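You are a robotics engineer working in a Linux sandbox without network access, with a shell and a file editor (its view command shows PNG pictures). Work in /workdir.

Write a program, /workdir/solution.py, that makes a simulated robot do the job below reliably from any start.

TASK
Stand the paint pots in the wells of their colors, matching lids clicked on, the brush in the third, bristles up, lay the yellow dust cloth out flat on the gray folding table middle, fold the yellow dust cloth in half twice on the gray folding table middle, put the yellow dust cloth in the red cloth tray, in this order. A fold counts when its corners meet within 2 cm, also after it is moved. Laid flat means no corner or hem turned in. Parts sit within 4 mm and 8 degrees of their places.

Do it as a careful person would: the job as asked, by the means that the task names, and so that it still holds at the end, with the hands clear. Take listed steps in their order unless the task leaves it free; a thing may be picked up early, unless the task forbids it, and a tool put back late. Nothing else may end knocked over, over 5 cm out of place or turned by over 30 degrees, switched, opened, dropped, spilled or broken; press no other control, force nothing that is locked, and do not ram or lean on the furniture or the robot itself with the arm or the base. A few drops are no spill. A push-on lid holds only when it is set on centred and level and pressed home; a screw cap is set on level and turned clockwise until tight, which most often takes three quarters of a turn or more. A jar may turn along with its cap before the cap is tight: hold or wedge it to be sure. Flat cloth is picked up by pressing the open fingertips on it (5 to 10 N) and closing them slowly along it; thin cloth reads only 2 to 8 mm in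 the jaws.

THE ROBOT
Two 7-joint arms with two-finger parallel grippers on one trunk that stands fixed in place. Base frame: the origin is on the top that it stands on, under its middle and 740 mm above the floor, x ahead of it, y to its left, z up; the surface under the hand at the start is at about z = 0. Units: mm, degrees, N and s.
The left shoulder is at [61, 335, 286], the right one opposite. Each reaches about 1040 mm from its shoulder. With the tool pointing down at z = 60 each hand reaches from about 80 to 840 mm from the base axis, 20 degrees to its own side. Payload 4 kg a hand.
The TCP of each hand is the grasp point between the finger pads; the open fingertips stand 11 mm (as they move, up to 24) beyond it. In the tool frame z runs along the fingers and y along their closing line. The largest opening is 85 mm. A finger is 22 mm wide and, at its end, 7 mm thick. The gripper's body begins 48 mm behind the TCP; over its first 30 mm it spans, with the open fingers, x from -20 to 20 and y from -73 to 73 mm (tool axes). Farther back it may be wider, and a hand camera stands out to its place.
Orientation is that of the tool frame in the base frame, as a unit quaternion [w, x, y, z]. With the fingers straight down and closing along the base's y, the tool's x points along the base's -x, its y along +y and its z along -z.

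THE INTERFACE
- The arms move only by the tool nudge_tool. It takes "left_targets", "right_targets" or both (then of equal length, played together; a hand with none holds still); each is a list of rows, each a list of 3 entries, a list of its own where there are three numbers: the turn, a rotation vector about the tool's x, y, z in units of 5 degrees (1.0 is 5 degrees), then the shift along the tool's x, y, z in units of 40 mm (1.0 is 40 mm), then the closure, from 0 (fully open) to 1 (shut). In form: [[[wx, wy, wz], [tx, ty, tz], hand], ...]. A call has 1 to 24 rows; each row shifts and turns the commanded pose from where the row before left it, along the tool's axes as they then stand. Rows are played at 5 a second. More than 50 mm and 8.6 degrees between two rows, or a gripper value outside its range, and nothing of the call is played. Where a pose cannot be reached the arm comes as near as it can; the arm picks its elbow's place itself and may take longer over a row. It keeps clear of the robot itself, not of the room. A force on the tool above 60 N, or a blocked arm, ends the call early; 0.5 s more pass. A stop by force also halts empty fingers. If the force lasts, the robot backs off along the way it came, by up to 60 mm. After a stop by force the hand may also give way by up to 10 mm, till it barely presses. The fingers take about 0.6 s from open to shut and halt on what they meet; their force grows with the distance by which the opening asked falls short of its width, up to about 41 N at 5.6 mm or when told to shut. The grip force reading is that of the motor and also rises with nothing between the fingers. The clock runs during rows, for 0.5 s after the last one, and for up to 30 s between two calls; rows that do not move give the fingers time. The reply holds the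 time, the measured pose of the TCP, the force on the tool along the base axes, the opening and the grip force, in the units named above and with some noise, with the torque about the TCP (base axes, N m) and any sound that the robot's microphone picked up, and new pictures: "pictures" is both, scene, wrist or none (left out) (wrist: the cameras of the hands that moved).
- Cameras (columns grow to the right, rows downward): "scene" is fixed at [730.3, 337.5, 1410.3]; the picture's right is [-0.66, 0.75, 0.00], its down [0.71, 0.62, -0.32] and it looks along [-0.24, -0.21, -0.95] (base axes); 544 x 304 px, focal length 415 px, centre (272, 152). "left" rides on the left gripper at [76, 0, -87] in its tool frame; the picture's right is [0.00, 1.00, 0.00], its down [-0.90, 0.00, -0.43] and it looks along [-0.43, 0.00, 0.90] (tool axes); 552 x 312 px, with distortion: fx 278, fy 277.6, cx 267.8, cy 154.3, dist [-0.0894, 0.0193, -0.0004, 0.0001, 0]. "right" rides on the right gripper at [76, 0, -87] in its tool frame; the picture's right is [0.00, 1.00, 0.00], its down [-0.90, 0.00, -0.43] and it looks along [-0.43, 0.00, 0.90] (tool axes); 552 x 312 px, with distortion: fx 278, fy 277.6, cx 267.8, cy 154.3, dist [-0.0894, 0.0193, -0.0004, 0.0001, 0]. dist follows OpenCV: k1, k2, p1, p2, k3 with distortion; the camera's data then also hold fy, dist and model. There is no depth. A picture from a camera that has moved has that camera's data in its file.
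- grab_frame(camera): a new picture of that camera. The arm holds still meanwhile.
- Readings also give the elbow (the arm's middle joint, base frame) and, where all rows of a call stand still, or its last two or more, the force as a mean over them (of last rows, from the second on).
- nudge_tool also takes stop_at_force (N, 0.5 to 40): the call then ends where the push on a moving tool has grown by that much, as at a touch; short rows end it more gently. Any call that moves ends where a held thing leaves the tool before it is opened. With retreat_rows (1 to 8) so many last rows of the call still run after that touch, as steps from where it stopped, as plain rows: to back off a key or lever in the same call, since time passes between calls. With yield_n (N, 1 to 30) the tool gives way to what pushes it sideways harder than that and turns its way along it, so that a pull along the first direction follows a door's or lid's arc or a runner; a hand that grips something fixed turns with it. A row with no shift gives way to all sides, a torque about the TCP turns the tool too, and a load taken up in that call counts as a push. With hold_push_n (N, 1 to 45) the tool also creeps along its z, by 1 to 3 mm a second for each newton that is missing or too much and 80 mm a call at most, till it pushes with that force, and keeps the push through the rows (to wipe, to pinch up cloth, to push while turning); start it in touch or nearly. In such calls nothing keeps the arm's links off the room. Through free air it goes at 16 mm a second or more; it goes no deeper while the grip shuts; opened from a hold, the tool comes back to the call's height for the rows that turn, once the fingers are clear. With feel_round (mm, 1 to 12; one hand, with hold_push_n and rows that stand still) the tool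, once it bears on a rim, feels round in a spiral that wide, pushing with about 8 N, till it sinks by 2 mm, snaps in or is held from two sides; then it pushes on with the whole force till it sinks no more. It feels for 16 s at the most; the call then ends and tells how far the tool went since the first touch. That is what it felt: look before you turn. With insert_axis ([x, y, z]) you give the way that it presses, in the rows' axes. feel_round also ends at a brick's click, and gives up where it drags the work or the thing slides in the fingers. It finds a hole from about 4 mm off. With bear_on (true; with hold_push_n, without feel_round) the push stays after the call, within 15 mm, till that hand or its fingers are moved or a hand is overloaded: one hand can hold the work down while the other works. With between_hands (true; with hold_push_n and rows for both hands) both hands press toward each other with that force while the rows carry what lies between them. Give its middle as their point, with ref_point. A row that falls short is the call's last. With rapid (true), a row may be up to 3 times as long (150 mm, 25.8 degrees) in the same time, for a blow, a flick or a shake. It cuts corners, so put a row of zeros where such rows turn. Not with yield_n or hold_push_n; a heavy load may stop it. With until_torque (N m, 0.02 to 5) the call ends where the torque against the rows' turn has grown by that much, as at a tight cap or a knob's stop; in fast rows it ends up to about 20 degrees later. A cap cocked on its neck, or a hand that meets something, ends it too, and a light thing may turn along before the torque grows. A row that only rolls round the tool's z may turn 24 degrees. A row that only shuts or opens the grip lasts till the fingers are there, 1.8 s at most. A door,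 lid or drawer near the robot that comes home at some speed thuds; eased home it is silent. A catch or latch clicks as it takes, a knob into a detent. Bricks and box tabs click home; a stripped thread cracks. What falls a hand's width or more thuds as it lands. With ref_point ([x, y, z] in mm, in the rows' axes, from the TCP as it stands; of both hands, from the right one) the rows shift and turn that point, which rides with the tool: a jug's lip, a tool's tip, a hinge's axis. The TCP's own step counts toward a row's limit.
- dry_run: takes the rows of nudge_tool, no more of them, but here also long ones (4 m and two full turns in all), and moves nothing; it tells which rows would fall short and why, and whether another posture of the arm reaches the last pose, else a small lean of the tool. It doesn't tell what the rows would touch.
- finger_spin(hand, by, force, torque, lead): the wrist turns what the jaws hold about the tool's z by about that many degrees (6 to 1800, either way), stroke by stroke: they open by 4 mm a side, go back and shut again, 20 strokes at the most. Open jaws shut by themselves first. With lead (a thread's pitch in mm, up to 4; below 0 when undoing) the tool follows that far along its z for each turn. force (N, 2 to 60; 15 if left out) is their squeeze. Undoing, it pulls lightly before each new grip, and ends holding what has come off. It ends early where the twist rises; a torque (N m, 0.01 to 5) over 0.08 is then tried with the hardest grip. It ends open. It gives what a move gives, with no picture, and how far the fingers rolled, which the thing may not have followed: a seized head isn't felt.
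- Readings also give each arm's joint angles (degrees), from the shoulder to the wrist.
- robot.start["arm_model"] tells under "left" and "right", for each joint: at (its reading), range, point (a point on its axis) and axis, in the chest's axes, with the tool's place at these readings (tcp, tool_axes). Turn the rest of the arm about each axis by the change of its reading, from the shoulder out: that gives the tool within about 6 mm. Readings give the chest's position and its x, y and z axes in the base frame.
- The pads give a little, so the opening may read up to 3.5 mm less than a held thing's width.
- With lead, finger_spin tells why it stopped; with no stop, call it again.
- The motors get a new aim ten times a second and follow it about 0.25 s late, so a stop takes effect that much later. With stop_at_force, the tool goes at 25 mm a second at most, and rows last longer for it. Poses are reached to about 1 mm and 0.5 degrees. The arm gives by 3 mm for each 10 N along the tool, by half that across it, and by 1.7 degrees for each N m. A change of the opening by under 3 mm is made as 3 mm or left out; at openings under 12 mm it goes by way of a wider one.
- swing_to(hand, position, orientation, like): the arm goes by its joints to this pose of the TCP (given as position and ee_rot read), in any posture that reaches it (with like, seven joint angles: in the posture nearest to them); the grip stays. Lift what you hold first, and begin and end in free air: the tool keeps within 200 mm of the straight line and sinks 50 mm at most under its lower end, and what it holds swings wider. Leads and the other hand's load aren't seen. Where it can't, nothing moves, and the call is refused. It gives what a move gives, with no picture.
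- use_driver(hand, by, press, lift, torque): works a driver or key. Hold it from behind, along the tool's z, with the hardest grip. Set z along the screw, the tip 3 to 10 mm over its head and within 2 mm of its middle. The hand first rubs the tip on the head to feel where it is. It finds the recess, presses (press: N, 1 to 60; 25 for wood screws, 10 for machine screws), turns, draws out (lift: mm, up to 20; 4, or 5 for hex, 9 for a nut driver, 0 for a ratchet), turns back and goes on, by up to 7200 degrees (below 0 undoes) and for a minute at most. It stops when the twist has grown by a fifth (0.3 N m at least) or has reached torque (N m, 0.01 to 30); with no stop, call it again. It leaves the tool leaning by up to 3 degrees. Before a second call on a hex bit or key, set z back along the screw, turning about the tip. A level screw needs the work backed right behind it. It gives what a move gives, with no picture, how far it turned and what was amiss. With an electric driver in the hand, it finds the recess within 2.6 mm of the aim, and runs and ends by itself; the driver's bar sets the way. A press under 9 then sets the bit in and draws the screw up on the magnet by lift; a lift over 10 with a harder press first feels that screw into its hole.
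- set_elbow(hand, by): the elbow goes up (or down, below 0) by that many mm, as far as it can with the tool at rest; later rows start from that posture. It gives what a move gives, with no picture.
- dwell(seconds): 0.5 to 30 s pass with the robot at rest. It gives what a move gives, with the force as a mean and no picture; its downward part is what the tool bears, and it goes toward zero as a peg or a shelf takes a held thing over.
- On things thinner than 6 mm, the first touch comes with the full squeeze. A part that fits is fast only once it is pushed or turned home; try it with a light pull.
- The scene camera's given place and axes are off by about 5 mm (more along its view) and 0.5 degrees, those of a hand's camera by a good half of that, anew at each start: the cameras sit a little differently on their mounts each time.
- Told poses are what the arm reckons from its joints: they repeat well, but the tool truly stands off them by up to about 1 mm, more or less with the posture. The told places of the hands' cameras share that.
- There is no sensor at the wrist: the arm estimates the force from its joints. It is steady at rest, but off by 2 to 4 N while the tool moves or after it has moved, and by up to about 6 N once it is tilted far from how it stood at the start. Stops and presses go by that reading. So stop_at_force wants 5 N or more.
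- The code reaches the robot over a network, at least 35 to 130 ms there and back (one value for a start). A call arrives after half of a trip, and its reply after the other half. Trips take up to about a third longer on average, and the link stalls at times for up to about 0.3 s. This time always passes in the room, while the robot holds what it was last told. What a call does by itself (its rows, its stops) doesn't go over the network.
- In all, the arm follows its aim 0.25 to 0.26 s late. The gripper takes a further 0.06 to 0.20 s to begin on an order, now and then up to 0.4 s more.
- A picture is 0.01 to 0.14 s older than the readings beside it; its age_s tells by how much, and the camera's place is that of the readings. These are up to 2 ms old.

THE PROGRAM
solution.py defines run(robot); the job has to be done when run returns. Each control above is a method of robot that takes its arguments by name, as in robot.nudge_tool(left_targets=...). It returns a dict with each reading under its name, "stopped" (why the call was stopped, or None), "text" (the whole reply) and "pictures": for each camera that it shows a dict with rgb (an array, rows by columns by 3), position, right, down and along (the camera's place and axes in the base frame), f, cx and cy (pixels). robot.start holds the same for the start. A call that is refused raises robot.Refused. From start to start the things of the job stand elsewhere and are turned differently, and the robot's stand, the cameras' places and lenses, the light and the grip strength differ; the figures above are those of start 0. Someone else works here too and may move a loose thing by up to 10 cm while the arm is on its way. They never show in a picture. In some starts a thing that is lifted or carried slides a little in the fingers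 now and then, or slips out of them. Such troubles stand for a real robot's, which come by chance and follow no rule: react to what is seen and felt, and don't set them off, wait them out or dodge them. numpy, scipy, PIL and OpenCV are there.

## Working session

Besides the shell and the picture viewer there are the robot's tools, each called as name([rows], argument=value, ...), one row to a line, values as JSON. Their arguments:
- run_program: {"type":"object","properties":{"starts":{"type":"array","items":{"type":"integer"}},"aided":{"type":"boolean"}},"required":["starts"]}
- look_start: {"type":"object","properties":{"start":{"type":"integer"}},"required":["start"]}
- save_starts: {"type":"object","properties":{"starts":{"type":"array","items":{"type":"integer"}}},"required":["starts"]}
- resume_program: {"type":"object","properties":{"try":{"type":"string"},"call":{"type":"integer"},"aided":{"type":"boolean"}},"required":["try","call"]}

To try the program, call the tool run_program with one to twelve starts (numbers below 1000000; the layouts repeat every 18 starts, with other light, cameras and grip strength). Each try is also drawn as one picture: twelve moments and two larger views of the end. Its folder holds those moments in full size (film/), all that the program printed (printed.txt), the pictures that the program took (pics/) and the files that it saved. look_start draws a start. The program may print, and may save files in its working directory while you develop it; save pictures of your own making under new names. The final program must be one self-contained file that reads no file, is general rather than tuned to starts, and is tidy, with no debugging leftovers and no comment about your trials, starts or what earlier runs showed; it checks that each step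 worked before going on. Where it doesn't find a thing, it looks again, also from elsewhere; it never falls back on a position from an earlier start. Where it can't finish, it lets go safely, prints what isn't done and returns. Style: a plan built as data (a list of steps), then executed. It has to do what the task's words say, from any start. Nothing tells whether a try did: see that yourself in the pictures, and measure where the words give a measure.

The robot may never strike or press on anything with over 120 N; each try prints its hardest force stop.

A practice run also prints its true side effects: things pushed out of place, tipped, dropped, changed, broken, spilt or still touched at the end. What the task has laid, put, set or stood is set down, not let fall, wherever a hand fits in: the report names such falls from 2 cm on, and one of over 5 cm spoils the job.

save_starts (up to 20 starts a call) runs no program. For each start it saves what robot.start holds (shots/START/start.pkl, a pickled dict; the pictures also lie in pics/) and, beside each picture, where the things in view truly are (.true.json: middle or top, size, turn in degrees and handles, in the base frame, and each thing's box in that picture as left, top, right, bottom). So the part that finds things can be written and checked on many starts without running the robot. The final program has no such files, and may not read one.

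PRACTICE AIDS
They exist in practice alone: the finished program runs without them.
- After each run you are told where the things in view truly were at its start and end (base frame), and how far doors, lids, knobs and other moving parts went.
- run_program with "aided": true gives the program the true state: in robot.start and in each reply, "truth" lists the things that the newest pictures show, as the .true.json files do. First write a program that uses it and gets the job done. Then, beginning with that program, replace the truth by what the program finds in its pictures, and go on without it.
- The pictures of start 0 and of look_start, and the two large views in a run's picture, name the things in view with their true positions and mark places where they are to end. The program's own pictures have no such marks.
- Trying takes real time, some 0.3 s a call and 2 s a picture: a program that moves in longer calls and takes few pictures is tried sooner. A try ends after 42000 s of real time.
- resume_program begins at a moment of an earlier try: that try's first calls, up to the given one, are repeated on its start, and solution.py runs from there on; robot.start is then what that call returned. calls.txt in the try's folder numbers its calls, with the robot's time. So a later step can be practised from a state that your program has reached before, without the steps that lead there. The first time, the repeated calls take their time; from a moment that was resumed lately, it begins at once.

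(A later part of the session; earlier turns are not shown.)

```bash
cd /workdir; wc -l src/*.py; cat build.sh; cat src/g_cloth.py
```

```text
   254 src/a_core.py
   321 src/b_plan.py
   183 src/c_sight.py
   280 src/d_things.py
    58 src/dev.py
    56 src/dev2.py
   375 src/e_parts.py
   105 src/f_sheet.py
   328 src/g_cloth.py
   268 src/h_work.py
    62 src/i_main.py
    94 src/x1.py
    77 src/x2.py
   127 src/x3.py
    85 src/x4.py
   135 src/x5.py
   183 src/x6.py
    17 src/x7.py
     7 src/x8.py
   127 src/x9.py
  3142 total
#!/bin/bash
# usage: build.sh [extra files...]
cd /workdir; cat src/[a-z]_*.py "$@" > solution.py; python3 -c "import ast;ast.parse(open('solution.py').read())"


# ---------------------------------------------------------------- handling the cloth
# Most moves with the cloth are of one kind: pinch it, let it hang, glide it onto the table and let go.
# Held by two corners it spreads out. Held by the ends of its middle line it falls in half, corner on corner.

MIDDLE_SIZE = 400.0
ROBOT_BLOCKS = [block((0, 0), (0, 0), 50, 60), block((0, 0), (42, 0), 32, 110),
                block((61, 335), (61, 335), 54, 300), block((61, -335), (61, -335), 54, 300)]


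@dataclasses.dataclass
class Grip:
    """A place to pinch: the fingers close along the heading, give or take the play in degrees."""
    xy: np.ndarray
    heading: float
    opening: float
    play: float = 0.0
    height: float = 2.0
    upright: float = 12.0       # the lean that costs one
    slant: float = None         # at a corner: from the heading to the line that halves the corner


@dataclasses.dataclass
class Hold:
    """How the cloth hangs from its grips, and how it is to lie behind them when it has landed."""
    grips: list
    span: float                 # between the hands
    drop: float                 # from the fingertips down to the hem
    lead: float                 # of the cloth ahead of the hands
    width: float
    body: float = None          # held by an edge or a corner: the heading from there into the cloth
    lean: float = 0.0           # of the fingers, as they let go
    bias: float = 0.0           # of the pinches, forward
    stray: float = 25.0         # the cost of landing wholly outside the table's middle
    nearest: float = 0.0        # the least x that is sought for the middle of the landed cloth
    after: object = None        # from a flight to the cost of what comes next

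    @property
    def length(self):
        return self.drop + self.lead

    @property
    def glide(self):
        """Rows of distance ahead, height and span of the fingertips that lay the cloth out behind them, hem first."""
        drop = self.drop
        return np.c_[[(0, drop + 18), (70, drop - 22), (drop / 2 + 58, drop / 2), (drop + 14, 32), (drop + 36, 18)],
                     [self.span] * 5]


class Stretch(Hold):
    """A hold in which the cloth stays in the air while the hands draw apart, as far as the width."""
    length = 0.0

    @property
    def glide(self):
        return np.array([(0, self.drop + 45, span) for span in np.linspace(self.span, self.width, 3)[1:]])


@dataclasses.dataclass
class Flight:
    """A planned move: each hand's grip and its keys from the pinch on, and how the cloth lands."""
    cost: float
    hold: Hold
    grips: dict
    keys: dict
    course: float
    shape: np.ndarray           # the landed cloth's corners, the two by the hands first

    def part(self, first, last=None):
        return [keys[first:last] for keys in self.keys.values()]


class ClothHandler:
    """Plans and makes single moves with the cloth."""

    def __init__(self, scene):
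        self.scene, self.body = scene, scene.body

    # ------------------------------------------------------------ planning

    @staticmethod
    def pinch_ways(hand, grip):
        """The ways down onto a grip, with their costs."""
        ways, costs = [], []
        for turn in (0.0, -grip.play, grip.play)[:3 if grip.play else 1]:
            for yaw in hand.yaws(grip.xy, grip.heading + 90 + turn):
                for lean in (0, -4, 4, -10, 10, -20, 20):
                    low = tip_pose(grip.xy + heading(yaw) * lean * 0.4, grip.height + abs(lean) * 0.17, yaw,
                                   heading(yaw) * lean, grip.opening)
                    ways.append([moved(low, dz=SAFE_HEIGHT), moved(low, dz=40), low])
                    costs.append((turn / 15) ** 2 + (lean / grip.upright) ** 2)
        return np.array(ways), np.array(costs)

    def pinches(self, grips, keep=3):
        """The cheapest ways to take the grips, no two alike in their wrists' turns: (cost, {hand: (grip, pose)})."""
        body, found = self.body, []
        for hands in itertools.permutations(body.hands):
            options = [self.pinch_ways(hand, grip) for hand, grip in zip(hands, grips)]
            options += [(np.array([[body.rest_pose(hands[1])] * 3]), 0.0)] * (2 - len(grips))
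            trials = [Rehearsal(hand, ways, body.blocks(), steps=1) for hand, (ways, _) in zip(hands, options)]
            costs = [trial.cost + extra for trial, (_, extra) in zip(trials, options)]
            picks = np.array(list(itertools.product(*[np.argsort(cost)[:10] for cost in costs])))
            gaps = gap_between(trials[0].balls[picks[:, 0]], COARSE_RADII, trials[1].balls[picks[:, 1]], COARSE_RADII)
            total = sum(cost[pick] for cost, pick in zip(costs, picks.T)) + 2 * squeeze(gaps.min(1), 10, 45)
            seen = []
            for i in np.argsort(total):
                lows = np.array([trial.ways[pick, -1] for trial, pick in zip(trials, picks[i])])
                if total[i] < FORBIDDEN and all(abs(lows[:, 3] - other).max() > 90 for other in seen):
                    seen.append(lows[:, 3])
                    found.append((float(total[i]), dict(zip(hands, zip(grips, lows)))))
        return sorted(found, key=lambda option: option[0])[:keep]

    def ease(self, grips):
        """The cost of taking these grips."""
        return min([FORBIDDEN] + [cost for cost, _ in self.pinches(grips, 1)])

    def outside(self, corners):
        """The share of a rectangle that lies outside the table's middle."""
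        u, v = (share.reshape(-1, 1) for share in np.meshgrid(*[np.linspace(0.03, 0.97, 12)] * 2))
        points = corners[..., :1, :] + u * (corners[..., 1:2, :] - corners[..., :1, :]) \
            + v * (corners[..., 3:, :] - corners[..., :1, :])
        return np.clip((abs(points - self.scene.middle).max(-1) - MIDDLE_SIZE / 2) / 24 + 0.5, 0, 1).mean(-1)

    def room(self, points):
        """How far these places on the table are from the robot and from all that stands there."""
        return plan_gap(points, np.array(ROBOT_BLOCKS + self.body.things())).min(-1)

    def landings(self, hold):
        """Places to land the cloth on: rows of cost, the hands' last x and y, and their course; and the cloth's corners."""
        shifts = np.array([(x, y) for x in range(-40, 161, 20) for y in range(-120, 121, 30)], float)
        centres = np.maximum(self.scene.middle, (hold.nearest, -math.inf)) + shifts
        swept = np.array([(u, v) for u in np.linspace(-hold.glide[-1, 0], hold.lead, 9)
                          for v in np.linspace(-0.5, 0.5, 9) * hold.width])
        rows, corners = [], []
        for course in range(-180, 180, 15):
            ends = centres + heading(course) * (hold.length / 2 - hold.lead)
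            shapes = centres[:, None] + rectangle((0, 0), course, hold.length, hold.width)
            cost = hold.stray * self.outside(shapes) + (shifts ** 2).sum(1) / 130 ** 2 \
                + 2 * squeeze(self.room(ends[:, None] + spun(swept, course)).min(1), 4, 25)
            best = np.argsort(cost)[[0, 1, 2, 4, 7, 11, 17, 25]]
            rows.append(np.c_[cost[best], ends[best], np.full(len(best), course)]), corners.append(shapes[best])
        rows, corners = np.vstack(rows), np.vstack(corners)
        return rows[rows[:, 0] < FORBIDDEN], corners[rows[:, 0] < FORBIDDEN]

    @staticmethod
    def ways(hold, taken, ends, courses):
        """For each landing, each hand's keys from the pinch to the end of the glide, and how far the cloth turns."""
        glide, places = hold.glide, np.array([grip.xy for grip, _ in taken.values()])
        centre = places.mean(0)
        line = bearing(places[0] - places[-1]) if len(places) == 2 else hold.body + 90
        if hold.body is None:
            turns = wrap(courses - line - 90, 180)
        else:
            ahead = line + 90 + 180 * (abs(wrap(line + 90 - hold.body)) < 90)
            turns = wrap(courses - ahead)
        onward, before = (np.array([heading(angle) for angle in angles]) for angles in (courses, courses - turns))
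        shares = np.r_[0, 0, 0.33, 0.67, [1] * (1 + len(glide))]
        spans = np.r_[[hold.span] * 5, glide[:, 2]][:, None]
        ways = {}
        for (hand, (grip, low)), side in zip(taken.items(), (1, -1) if len(places) == 2 else (0,)):
            half = np.array([[heading(line + turn * share) * side for share in shares] for turn in turns])
            keys = np.zeros(half.shape[:2] + (7,))
            keys[:, :, :2] = centre + (ends - onward * glide[-1, 0] - centre)[:, None] * shares[:, None] + half * spans / 2
            keys[:, 5:, :2] += onward[:, None] * glide[:, :1]
            keys[:, 0, :2] = grip.xy
            keys[:, :, 2] = np.r_[max(min(110.0, hold.drop / 2), tip_of(low)[2]), [hold.drop + 45] * 4, glide[:, 1]]
            twist = 0.0
            if grip.slant is not None:
                twist = wrap(bearing(-heading(line) * side - heading(ahead)) - grip.heading - grip.slant)
            keys[:, :, 3] = low[3] + turns[:, None] * shares + twist * np.r_[0, 0.5, [1] * (3 + len(glide))]
            ways[hand] = keys
        wishes = onward[:, None] * hold.lean * np.r_[[0] * (2 + len(glide)), 0.4, 0.9, 1][:, None]
        leans = easy_leans({hand: keys[:, :, :3].reshape(-1, 3) for hand, keys in ways.items()}, wishes.reshape(-1, 2))
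        for hand, (grip, low) in taken.items():
            keys = ways[hand]
            keys[:, :, 4:6] = leans[hand].reshape(wishes.shape)
            keys[:, 0, 4:6] = (keys[:, 0, 4:6] + low[4:6]) / 2
            ways[hand] = np.concatenate([np.tile(low, (len(turns), 1, 1)), by_tips(keys)], 1)
            ways[hand][:, :2, :2] += before[:, None] * hold.bias
        return ways, turns

    def plan(self, hold, held=False):
        """The best flight for a hold, or None. Where its grips are held already, they are given for each hand."""
        pinches = [(0.0, {hand: (grip, hand.aim) for hand, grip in held.items()})] if held else self.pinches(hold.grips)
        rows, shapes = self.landings(hold) if pinches else ((), ())
        flights = []
        for cost, taken in pinches if len(rows) else ():
            ways, turns = self.ways(hold, taken, rows[:, 1:3], rows[:, 3])
            total = cost + rows[:, 0] + (turns / 120) ** 2
            easy = np.ones(len(rows), bool)
            for hand, keys in ways.items():
                azimuth = np.degrees(np.arctan2(*(keys[:, :, 1::-1] - hand.model.shoulder[1::-1]).transpose(2, 0, 1)))
                easy &= abs(keys[:, :, 3] - azimuth).max(1) < 185
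            picks = np.flatnonzero(easy)[np.argsort(total[easy])[:48]]
            strains = self.body.rate({hand: keys[picks] for hand, keys in ways.items()}) if len(picks) else ()
            flights += [(Flight(total[i] + strain, hold, {hand: grip for hand, (grip, _) in taken.items()},
                                {hand: keys[i] for hand, keys in ways.items()}, rows[i, 3], shapes[i]), strain)
                        for i, strain in zip(picks, strains)]
        flights.sort(key=lambda pair: pair[0].cost)
        for flight, strain in flights[:3] if flights and flights[0][0].cost >= FORBIDDEN else ():
            eased, flight.keys = self.body.polish(flight.keys, np.r_[[0.02] * (len(hold.glide) + 4), 0.1, 0.3])
            flight.cost += eased - strain
        tried = []
        for flight in sorted((flight for flight, _ in flights), key=lambda flight: flight.cost):
            if flight.cost >= min([FORBIDDEN] + [other.cost - 0.3 for other in tried]) or len(tried) == 16:
                break
            if all(abs(flight.shape - other.shape).max() > 45 for other in tried):
                flight.cost += min(FORBIDDEN / 2, hold.after(flight)) if hold.after else 0
                tried.append(flight)
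        return min(tried, key=lambda flight: flight.cost, default=None)

    # ------------------------------------------------------------ moving

    def touch_down(self, lows, force):
        """Sets the fingertips on the cloth in these poses; a hand with none keeps out of the way."""
        body = self.body
        body.travel({hand: moved(lows[hand], dz=SAFE_HEIGHT) if hand in lows else body.rest_pose(hand) for hand in body.hands})
        body.play_out(Path(*lows).to(*[moved(low, dz=14) for low in lows.values()])
                      .to(*[moved(low, dz=1) for low in lows.values()], rows=2))
        body.play(Path(*lows).wait(4), hold_push_n=force)

    def slide_jaws(self, hands, openings, force):
        """Opens or closes the fingers step by step while their tips stay pressed on the cloth."""
        path = Path(*hands)
        for opening in openings:
            path.to(*[moved(p, dz=self.FORWARD * (tip_reach(opening) - tip_reach(p[6])), opening=opening) for p in path.ends()])
        self.body.play(path, hold_push_n=force)

    FORWARD = 0.6

    def pinch(self, flight, force):
        """Pinches the cloth up and lifts it a little; gives the thickness in each of the hold's grips."""
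        hands, opening = list(flight.keys), flight.hold.grips[0].opening
        self.touch_down({hand: keys[0] for hand, keys in flight.keys.items()}, force)
        self.slide_jaws(hands, [*np.linspace(opening, 14, round(opening / 16))[1:], 0.0], force)
        self.body.play_out(Path(*hands).up(28, speed=60))
        return np.array([hand.opening for hand in hands])

    def put_back(self, flight):
        """Undoes a pinch: the fingers draw the cloth flat again as they open."""
        hands, opening = list(flight.keys), flight.hold.grips[0].opening
        self.body.play_out(Path(*hands).up(-27, speed=60))
        self.body.play(Path(*hands).wait(2), hold_push_n=6)
        self.slide_jaws(hands, np.linspace(14, min(FULL_OPEN, opening + 2), round(opening / 14)), 6)
        self.body.play_out(Path(*hands).up(30, speed=90))

    def carried(self, flight):
        """The flight's grips, as they are now held."""
        return {hand: Grip(tip_of(hand.aim)[:2], grip.heading + hand.aim[3] - flight.keys[hand][0, 3], grip.opening)
                for hand, grip in flight.grips.items()}

    def stretch(self, flight):
        """Lets the pinched cloth hang and draws the hands apart till it is taut; gives the flight that did it, or None."""
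        hands, hold = list(flight.keys), flight.hold
        gap = apart(*[grip.xy for grip in hold.grips])
        for widest in (400, 320, 260):
            flight = self.plan(Stretch(hold.grips, gap, 335, 0, max(widest, gap + 10), hold.body, stray=0, nearest=320),
                               dict(zip(hands, hold.grips)))
            if flight:
                self.body.play_out(Path(*hands).through(flight.part(1, 2), 130).through(flight.part(2, 6), 190).wait(2))
                self.body.play(Path(*hands).through(flight.part(6), 12), stop_at_force=6)
                return flight
        return None

    def glide(self, flight):
        """Lets the pinched cloth hang, and lays it out behind the hands."""
        hands = list(flight.keys)
        self.body.play_out(Path(*hands).through(flight.part(1, 2), 130).through(flight.part(2, 7), 190).wait(4))
        self.body.play_out(Path(*hands).through(flight.part(7, 9), 150).through(flight.part(9), 90))

    def let_go(self, flight):
        """Lets go of a crease and draws the fingers off it."""
        path = Path(*flight.keys).grip(36, 2).wait(1)
        self.body.play_out(path.to(*[moved(p, heading(flight.course) * 40, 30) for p in path.ends()], speed=80).up(70))

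    def set_down(self, flight):
        """Lets go of the corners and presses flat the ridges that the pinches have left."""
        hands = list(flight.keys)
        ends, outward = [hand.aim for hand in hands], [-heading(grip.heading) for grip in self.carried(flight).values()]

        def at(ahead, z, opening):
            return [tip_pose(tip_of(end)[:2] + way * ahead, z + np.linalg.norm(end[4:6]) * 0.15, end[3], end[4:6], opening)
                    for end, way in zip(ends, outward)]

        self.body.play_out(Path(*hands).to(*at(0, 6, 0), speed=50).to(*at(10, 7, 38), rows=2).wait(1)
                           .to(*at(10, 32, 38), speed=80))
        if self.IRON:
            self.body.play_out(Path(*hands).to(*at(2, 30, 0), rows=2).to(*at(self.IRON, 3, 0), speed=60))
            self.body.play(Path(*hands).wait(6), hold_push_n=14)
        self.body.play_out(Path(*hands).up(25, speed=90).up(70))

    IRON = 11

    def pat(self, spots, outward, height=2.0):
        """Presses creases flat with the shut fingertips, spot after spot, each time coming down outward."""
        for _, taken in self.pinches([Grip(spots[-1], bearing(outward), 0.0, 25, height, upright=8)], 1):
            (hand, (_, low)), = taken.items()
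            lows = [moved(low, spot - spots[-1]) for spot in spots]
            self.body.travel({hand: moved(lows[0], -outward * 25, 90)})
            path = Path(hand).to(moved(lows[0], -outward * 25, 24))
            for low in lows:
                self.body.play_out(path.to(moved(low, dz=3), speed=60))
                self.body.play(Path(hand).wait(6), hold_push_n=14)
                path = Path(hand).to(moved(low, dz=10))
            self.body.play_out(path.up(90))

    def drag(self, corners, goal):
        """Slides a folded cloth, with the open fingertips pressed on its middle, till its corners lie at the goal."""
        hand, start, end = self.body.left, corners.mean(0), goal.mean(0)
        diagonal = bearing(corners[3] - corners[1])
        shares, ways, costs = np.linspace(0, 1, 7), [], []
        least = wrap(bearing(goal[3] - goal[1]) - diagonal)
        for bow, late, yaw, lean, whole in itertools.product((0, 0.1, 0.2, -0.1), (0.0, 0.35), hand.yaws(start, diagonal + 90),
                                                             (0, -8, 8), (least, least + 360)[:1 + (least < -90)]):
            places = start + np.outer(shares, end - start) + np.outer(np.sin(np.pi * shares ** 0.7), across(end - start) * bow)
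            turns = whole * np.clip((shares - late) / 0.6, 0, 1)
            room = self.room(np.array([place + spun(corners - start, turn) for place, turn in zip(places, turns)]))
            ways.append([tip_pose(place, 7, yaw + turn, heading(yaw + turn) * lean, 80) for place, turn in zip(places, turns)])
            costs.append(abs(bow) * 8 + abs(lean) / 4 + late + abs(whole) / 90
                         + 3 * np.minimum(squeeze(room[1:].min(), 0, 30), 20))
        costs = self.body.rate({hand: np.array(ways)}) + costs
        if costs.min() >= FORBIDDEN:
            raise Trouble("no way to slide the cloth")
        way = np.array(ways[np.argmin(costs)])
        self.touch_down({hand: way[0]}, 9)
        self.body.play(Path(hand).through([way[1:] + np.eye(7)[2] * (hand.aim[2] - way[0, 2])], 90).wait(1), hold_push_n=9)
        self.body.play_out(Path(hand).up(30, speed=80).up(70))
```

```bash
cd /workdir; cat src/h_work.py
```

```text
# ---------------------------------------------------------------- the steps with the cloth
# A folded cloth's outline is kept in one order. Folded once: an open corner, the two ends of the crease, the other open
# corner. Folded twice: the second crease's open end, the cloth's centre, the first crease's ends, the corners that meet.

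HALF, QUARTER = np.array([270.0, 165.0]), np.array([165.0, 135.0])


def ordered(quad, like):
    """The corners of a four-sided figure in the order of those of a like one."""
    orders = [np.roll(quad[::step], shift, 0) for step in (1, -1) for shift in range(4)]
    return min(orders, key=lambda order: ((order - order.mean(0) - like + like.mean(0)) ** 2).sum())


class ClothWork:
    """Spreading, folding and stowing the cloth; each step ends with a look at what it has done."""
    CORNER, FIRST, SECOND, BIAS = (40, 30, 9), (40, 8), ((64, 76, 85), 10), (-2.0, 0.0)
    OVERHANG, FACE_LEAN, TRAY_LEAN = 30.0, 70.0, 25.0

    def __init__(self, scene):
        self.scene, self.body, self.handler = scene, scene.body, ClothHandler(scene)
        self.near, self.corners, self.first_fold = None, None, None
        self.random = np.random.default_rng(0)

    def see(self, height, yaw=0.0, z=2.0):
        """The cloth from above, whole if it can be had; it is sought all over the table if need be."""
        body, scene = self.body, self.scene
        if rows_between(body.right.aim, body.rest_pose(body.right)) > 0.5:
            body.travel({body.right: body.rest_pose(body.right)})
        spots, sheet = [spot[0] for spot in SURVEY + FURTHER], None
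        for attempt in range(len(spots)):
            view = scene.look(self.near, height, yaw, ahead=0.17 * height)
            try:
                sheet = Sheet(view, self.near, z=z)
            except Trouble:
                self.near, height = np.array(spots[attempt], float), 500
                continue
            self.near = sheet.centre
            if sheet.whole or attempt >= 3:
                return sheet
            height, yaw = min(height + 50, 560), (30, -30, 60)[attempt]
        raise Trouble("the cloth was not found")

    # ------------------------------------------------------------ spreading

    def corner_grip(self, corner, side, deeper):
        """The pinch near a corner that closes along its first or its second side."""
        along, turn = corner.sides[side], (1, -1)[side]
        angle = np.clip((corner.sides[1] - corner.sides[0]) % 360, 30, 90)
        depth = self.CORNER[1] + deeper + 12 / math.tan(math.radians(angle))
        return Grip(corner.xy + heading(along) * depth + heading(along + 90 * turn) * 12, along, self.CORNER[0], 15,
                    slant=45 * turn)

    def edge_hold(self, grips, span, body):
        """The hold by two points of the cloth's edge. The wider they are apart, the less hangs below them."""
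        length = min(np.prod(CLOTH) / (span + 24), CLOTH[0] + 20)
        return Hold(grips, span, length - 50, 48, span + 24, body, nearest=230,
                    after=lambda flight: self.handler.ease(self.first_hold(flight.shape).grips))

    def corner_holds(self, sheet, luck):
        """Ways to hang the cloth by two corners or by one, the most promising first, and whether their span is known."""
        holds, corners, round_it = [], sheet.corners()[:6], len(sheet.outline)
        deeper = self.random.uniform(0, 8) * (1 - luck)
        farthest = max(apart(a.xy, b.xy) for a in corners for b in corners) if corners else 0
        for a, b in itertools.permutations(corners, 2):
            gap, hem, trust = apart(a.xy, b.xy), (b.index - a.index) % round_it, math.sqrt(a.trust * b.trust)
            if gap < 110 or hem > round_it / 2 or sheet.folded:
                continue
            side = math.exp(-(abs(CLOTH - gap).min() / 16) ** 2) * (hem < gap * 1.04)
            worth = max(trust * (1.0 if hem < CLOTH[0] + 25 and gap < CLOTH[0] + 15 else 0.3) + side * (0.3 + trust),
                        0.2 * (gap / farthest) ** 6)
            for sides in itertools.product((1, 0), (0, 1)):
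                grips = [self.corner_grip(corner, side, deeper) for corner, side in zip((a, b), sides)]
                span, taut = apart(grips[0].xy, grips[1].xy), side > 0.4 and trust > 0.3
                hold = self.edge_hold(grips, span if taut else max(span, CLOTH[1] - 24), bearing(b.xy - a.xy) + 90)
                holds.append((worth * 0.6 ** (1 - sides[0] + sides[1]), hold, taut))
        for corner, side in itertools.product(corners, (0, 1)):
            grip = self.corner_grip(corner, side, deeper)
            holds.append((0.01 + 0.03 * corner.trust, Hold([grip], 0, math.hypot(*CLOTH) - 45, 40, 200,
                                                           grip.heading + grip.slant, stray=3, nearest=280), True))
        holds.sort(key=lambda option: -option[0] * self.random.uniform(luck, 1))
        return [option[1:] for option in holds]

    def spread(self, sheet, luck):
        """Lifts the cloth and lays it down anew."""
        handler = self.handler
        for hold, taut in self.corner_holds(sheet, luck):
            flight = handler.plan(hold)
            if flight:
                break
        else:
            raise Trouble("no corner of the cloth can be reached")
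        if handler.pinch(flight, self.CORNER[2]).min() < 1.9:
            return handler.put_back(flight)
        hanging = None if taut else handler.stretch(flight)
        if hanging:
            held = handler.carried(hanging)
            grips = list(held.values())
            flight = handler.plan(self.edge_hold(grips, apart(grips[0].xy, grips[1].xy), hanging.course + 180), held)
            if not flight:
                raise Trouble("no room to lay the cloth down")
        handler.glide(flight)
        handler.set_down(flight)
        self.near = flight.shape.mean(0)

    def lay_flat(self):
        scene = self.scene
        scene.heap = []
        self.near = scene.middle + (40, -30) if self.near is None else self.near
        scene.tray.find(scene.look(scene.tray.xy, 400, -20, ahead=60))
        for attempt in range(10):
            sheet = self.see(470 if attempt else 430)
            if sheet.fits(CLOTH, *self.FLAT) and self.handler.outside(sheet.quad()) < 0.3:
                self.first_fold = self.handler.plan(self.first_hold(sheet.quad()))
                if self.first_fold:
                    return
            self.spread(sheet, 1.0 if attempt < 2 else 0.3)
        raise Trouble("the cloth does not come to lie flat")

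    FLAT = (0.95, 11, 10)

    # ------------------------------------------------------------ folding

    @staticmethod
    def middle_hold(a, b, length, opening, **how):
        """The hold by the two ends of a line across the middle of a cloth of this length."""
        line = unit(b - a)
        grips = [Grip(xy, bearing(line) + 90, opening, upright=7) for xy in (a + line * 14, b - line * 14)]
        return Hold(grips, apart(a, b) - 30, (length - opening) / 2, opening / 2 - 4, apart(a, b), lean=-38, **how)

    def first_hold(self, corners):
        """The hold by the middles of the long sides."""
        def second_fold(flight):
            half = flight.shape[[3, 0, 1, 2]]
            turned = [spun(half - half.mean(0), turn) + half.mean(0) - (10, 0) for turn in (-7, 7)]
            return max(self.handler.ease(self.second_hold(corners, self.SECOND[0][0]).grips) for corners in turned)

        corners = np.roll(corners, -int(apart(corners[1], corners[2]) > apart(corners[0], corners[1])), 0)
        return self.middle_hold(corners[:2].mean(0), corners[2:].mean(0), CLOTH[0], self.FIRST[0], bias=self.BIAS[0],
                                after=second_fold)

    def second_hold(self, half, opening):
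        """The hold by the middles of the open side and of the crease."""
        def turn_to_edge(flight):
            corners = self.landed_quarter(flight)
            return (wrap(120 - bearing(corners[3] - corners[1])) / 110) ** 2

        return self.middle_hold(half[[0, 3]].mean(0), half[1:3].mean(0), CLOTH[1], opening, bias=self.BIAS[1],
                                after=turn_to_edge)

    @staticmethod
    def landed_quarter(flight):
        open_end = flight.part(-1)[0][0]
        first = apart(open_end, flight.shape[0]) < apart(open_end, flight.shape[1])
        return flight.shape[[0, 1, 2, 3] if first else [1, 0, 3, 2]]

    def fold_once(self):
        flight = self.first_fold
        if self.handler.pinch(flight, self.FIRST[1]).min() < 1.5:
            self.handler.put_back(flight)
            raise Trouble("the middles of the cloth's sides could not be taken")
        self.handler.glide(flight)
        self.handler.let_go(flight)
        self.check_half(flight.shape[[3, 0, 1, 2]])

    def check_half(self, corners):
        self.near = corners.mean(0)
        sheet = self.see(360)
        self.corners = ordered(sheet.quad(), corners)
        if not sheet.fits(HALF, 0.9, 16, 20):
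            raise Trouble("the first fold is not true")

    def take_both_layers(self):
        """Pinches the cloth that is folded once; the jaws' readings tell whether they hold both layers."""
        handler = self.handler
        for opening in self.SECOND[0]:
            flight = handler.plan(self.second_hold(self.corners, opening))
            if not flight:
                goal = rectangle((max(self.scene.middle[0] + 50, 270), self.scene.middle[1] - 30), 0, *HALF[::-1])
                handler.drag(self.corners, goal[[3, 0, 1, 2]])
                self.check_half(goal[[3, 0, 1, 2]])
                continue
            held = handler.pinch(flight, self.SECOND[1])
            if held[0] > 3.15 and held[1] > 2.6 and held.max() < 9.5:
                return flight
            handler.put_back(flight)
            self.check_half(self.corners)
        raise Trouble("both layers of the cloth could not be taken")

    def fold_again(self):
        flight = self.take_both_layers()
        self.handler.glide(flight)
        self.handler.let_go(flight)
        self.near = flight.shape.mean(0)
        sheet = self.see(260, z=3)
        self.corners = ordered(sheet.quad(), self.landed_quarter(flight))
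        if not sheet.fits(QUARTER, 0.88, 18, 22):
            raise Trouble("the second fold is not true")

    # ------------------------------------------------------------ into the tray

    def slide_to_edge(self):
        """Slides the folded cloth till the corners that meet stand out over the table's left edge."""
        edge, shape = self.scene.middle[1] + HALF_TABLE[1], self.corners - self.corners[3]
        shape = spun(shape, 120 - bearing(-shape[1]))
        for short in (14, 0, 0, 0):
            goal = shape + (400, edge + self.OVERHANG - short)
            self.handler.drag(self.corners, goal)
            self.near = goal.mean(0)
            quad = ordered(self.see(260, 30, 3).quad(), goal)
            self.corners = spun(shape - shape[1], bearing(quad[0] - quad[1] + quad[3] - quad[2])
                                - bearing(shape[0] - shape[1] + shape[3] - shape[2])) + quad[1]
            if abs(self.corners[3, 1] - edge - self.OVERHANG) < 4:
                return
        raise Trouble("the cloth did not come to the table's edge")

    def tray_flight(self):
        """The hand's keys from the grip on the corners that meet, over the table and down into the tray."""
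        tray, corners, hand = self.scene.tray, self.corners, self.body.left
        outward = unit(corners[3] - corners[1])
        facing, edge = bearing(outward), self.scene.middle[1] + HALF_TABLE[1]
        grip = corners[3] - outward * (corners[3, 1] - edge - 11 * abs(outward[0]) - 4) / outward[1]
        drop, slant = apart(grip, corners[1]), wrap(facing - bearing(corners[3] - corners[2]))
        ways, costs = [], []
        for turn, side, hanging, landing in itertools.product(range(4), (-90, 90), (20, 32, 44), (self.TRAY_LEAN, 16)):
            yaw = tray.yaw + 90 * turn
            course = facing + wrap(yaw + slant - facing)
            ahead, slack = heading(course), (np.roll(tray.INSIDE, turn) - QUARTER) / 2
            end = tray.xy + ahead * (drop - math.hypot(*QUARTER) / 2) \
                - spun((slack - np.minimum(20, slack)) * np.sign(heading(slant)), yaw)
            rise = ((0, 4, self.FACE_LEAN), (5, 50, self.FACE_LEAN - 15), (50, 160, 40), (110, drop + 125, 20))
            glide = ((drop + 26, drop + 125, hanging), (drop + 26, drop + 50, hanging), (drop - 6, drop + 2, hanging),
                     (drop / 2 - 16, drop / 2 + 4, (hanging + landing) / 2), (18, 38, landing), (0, 12, landing))
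            ways.append([tip_pose(grip - outward * back, z, facing + side, -outward * lean) for back, z, lean in rise]
                        + [tip_pose(end - ahead * back, z, course + side, -ahead * lean) for back, z, lean in glide])
            costs.append(abs(hanging - 30) / 20 + (self.TRAY_LEAN - landing) / 2 + turn % 2)
        costs = self.body.rate({hand: np.array(ways)}) + costs
        if costs.min() >= FORBIDDEN:
            raise Trouble("no way into the tray")
        return np.array(ways[np.argmin(costs)]), outward

    def stow(self):
        body, hand, tray = self.body, self.body.left, self.scene.tray
        tray.find(self.scene.look(tray.xy, 400, -20, ahead=60))
        self.slide_to_edge()
        keys, outward = self.tray_flight()
        beside = moved(keys[0], outward * 55, opening=70)
        body.travel({hand: moved(beside, dz=135)})
        body.play_out(Path(hand).to(beside).to(moved(keys[0], opening=70), speed=70).wait(1))
        body.play_out(Path(hand).grip(14, 4).grip(0).wait(2))
        if hand.opening < 2.5:
            body.play_out(Path(hand).grip(70, 3).to(beside, speed=70).up(135))
            raise Trouble("the fingers missed the folded cloth")
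        body.play_out(Path(hand).through([keys[1:3]], 110).through([keys[3:5]], 190).through([keys[5:6]], 120).wait(5))
        body.play_out(Path(hand).through([keys[6:8]], 130).through([keys[8:]], 80).wait(1))
        axes, loose = axes_of(hand.aim), moved(hand.aim, opening=32)
        loose[:3] += axes[:, 1] * np.sign(axes[2, 1]) * 14
        body.play_out(Path(hand).to(loose, rows=3).wait(2))
        body.play_out(Path(hand).to(loose - np.r_[axes[:, 2] * 45, np.zeros(4)], speed=70).up(90))
        self.near = tray.xy
        quad = self.see(280, -20, tray.FLOOR + 3).quad()
        i = int(np.argmin([apart(corner, tip_of(keys[-1])) for corner in quad]))
        outward = unit(quad[i] - quad[i - 2])
        self.handler.pat([quad[i] - outward * depth for depth in (44, 28, 14)], outward, tray.FLOOR + 5)
        sheet = self.see(280, -20, tray.FLOOR + 3)
        if not sheet.fits(QUARTER, 0.85, 18, 25):
            raise Trouble("the cloth does not lie folded in the tray")
```

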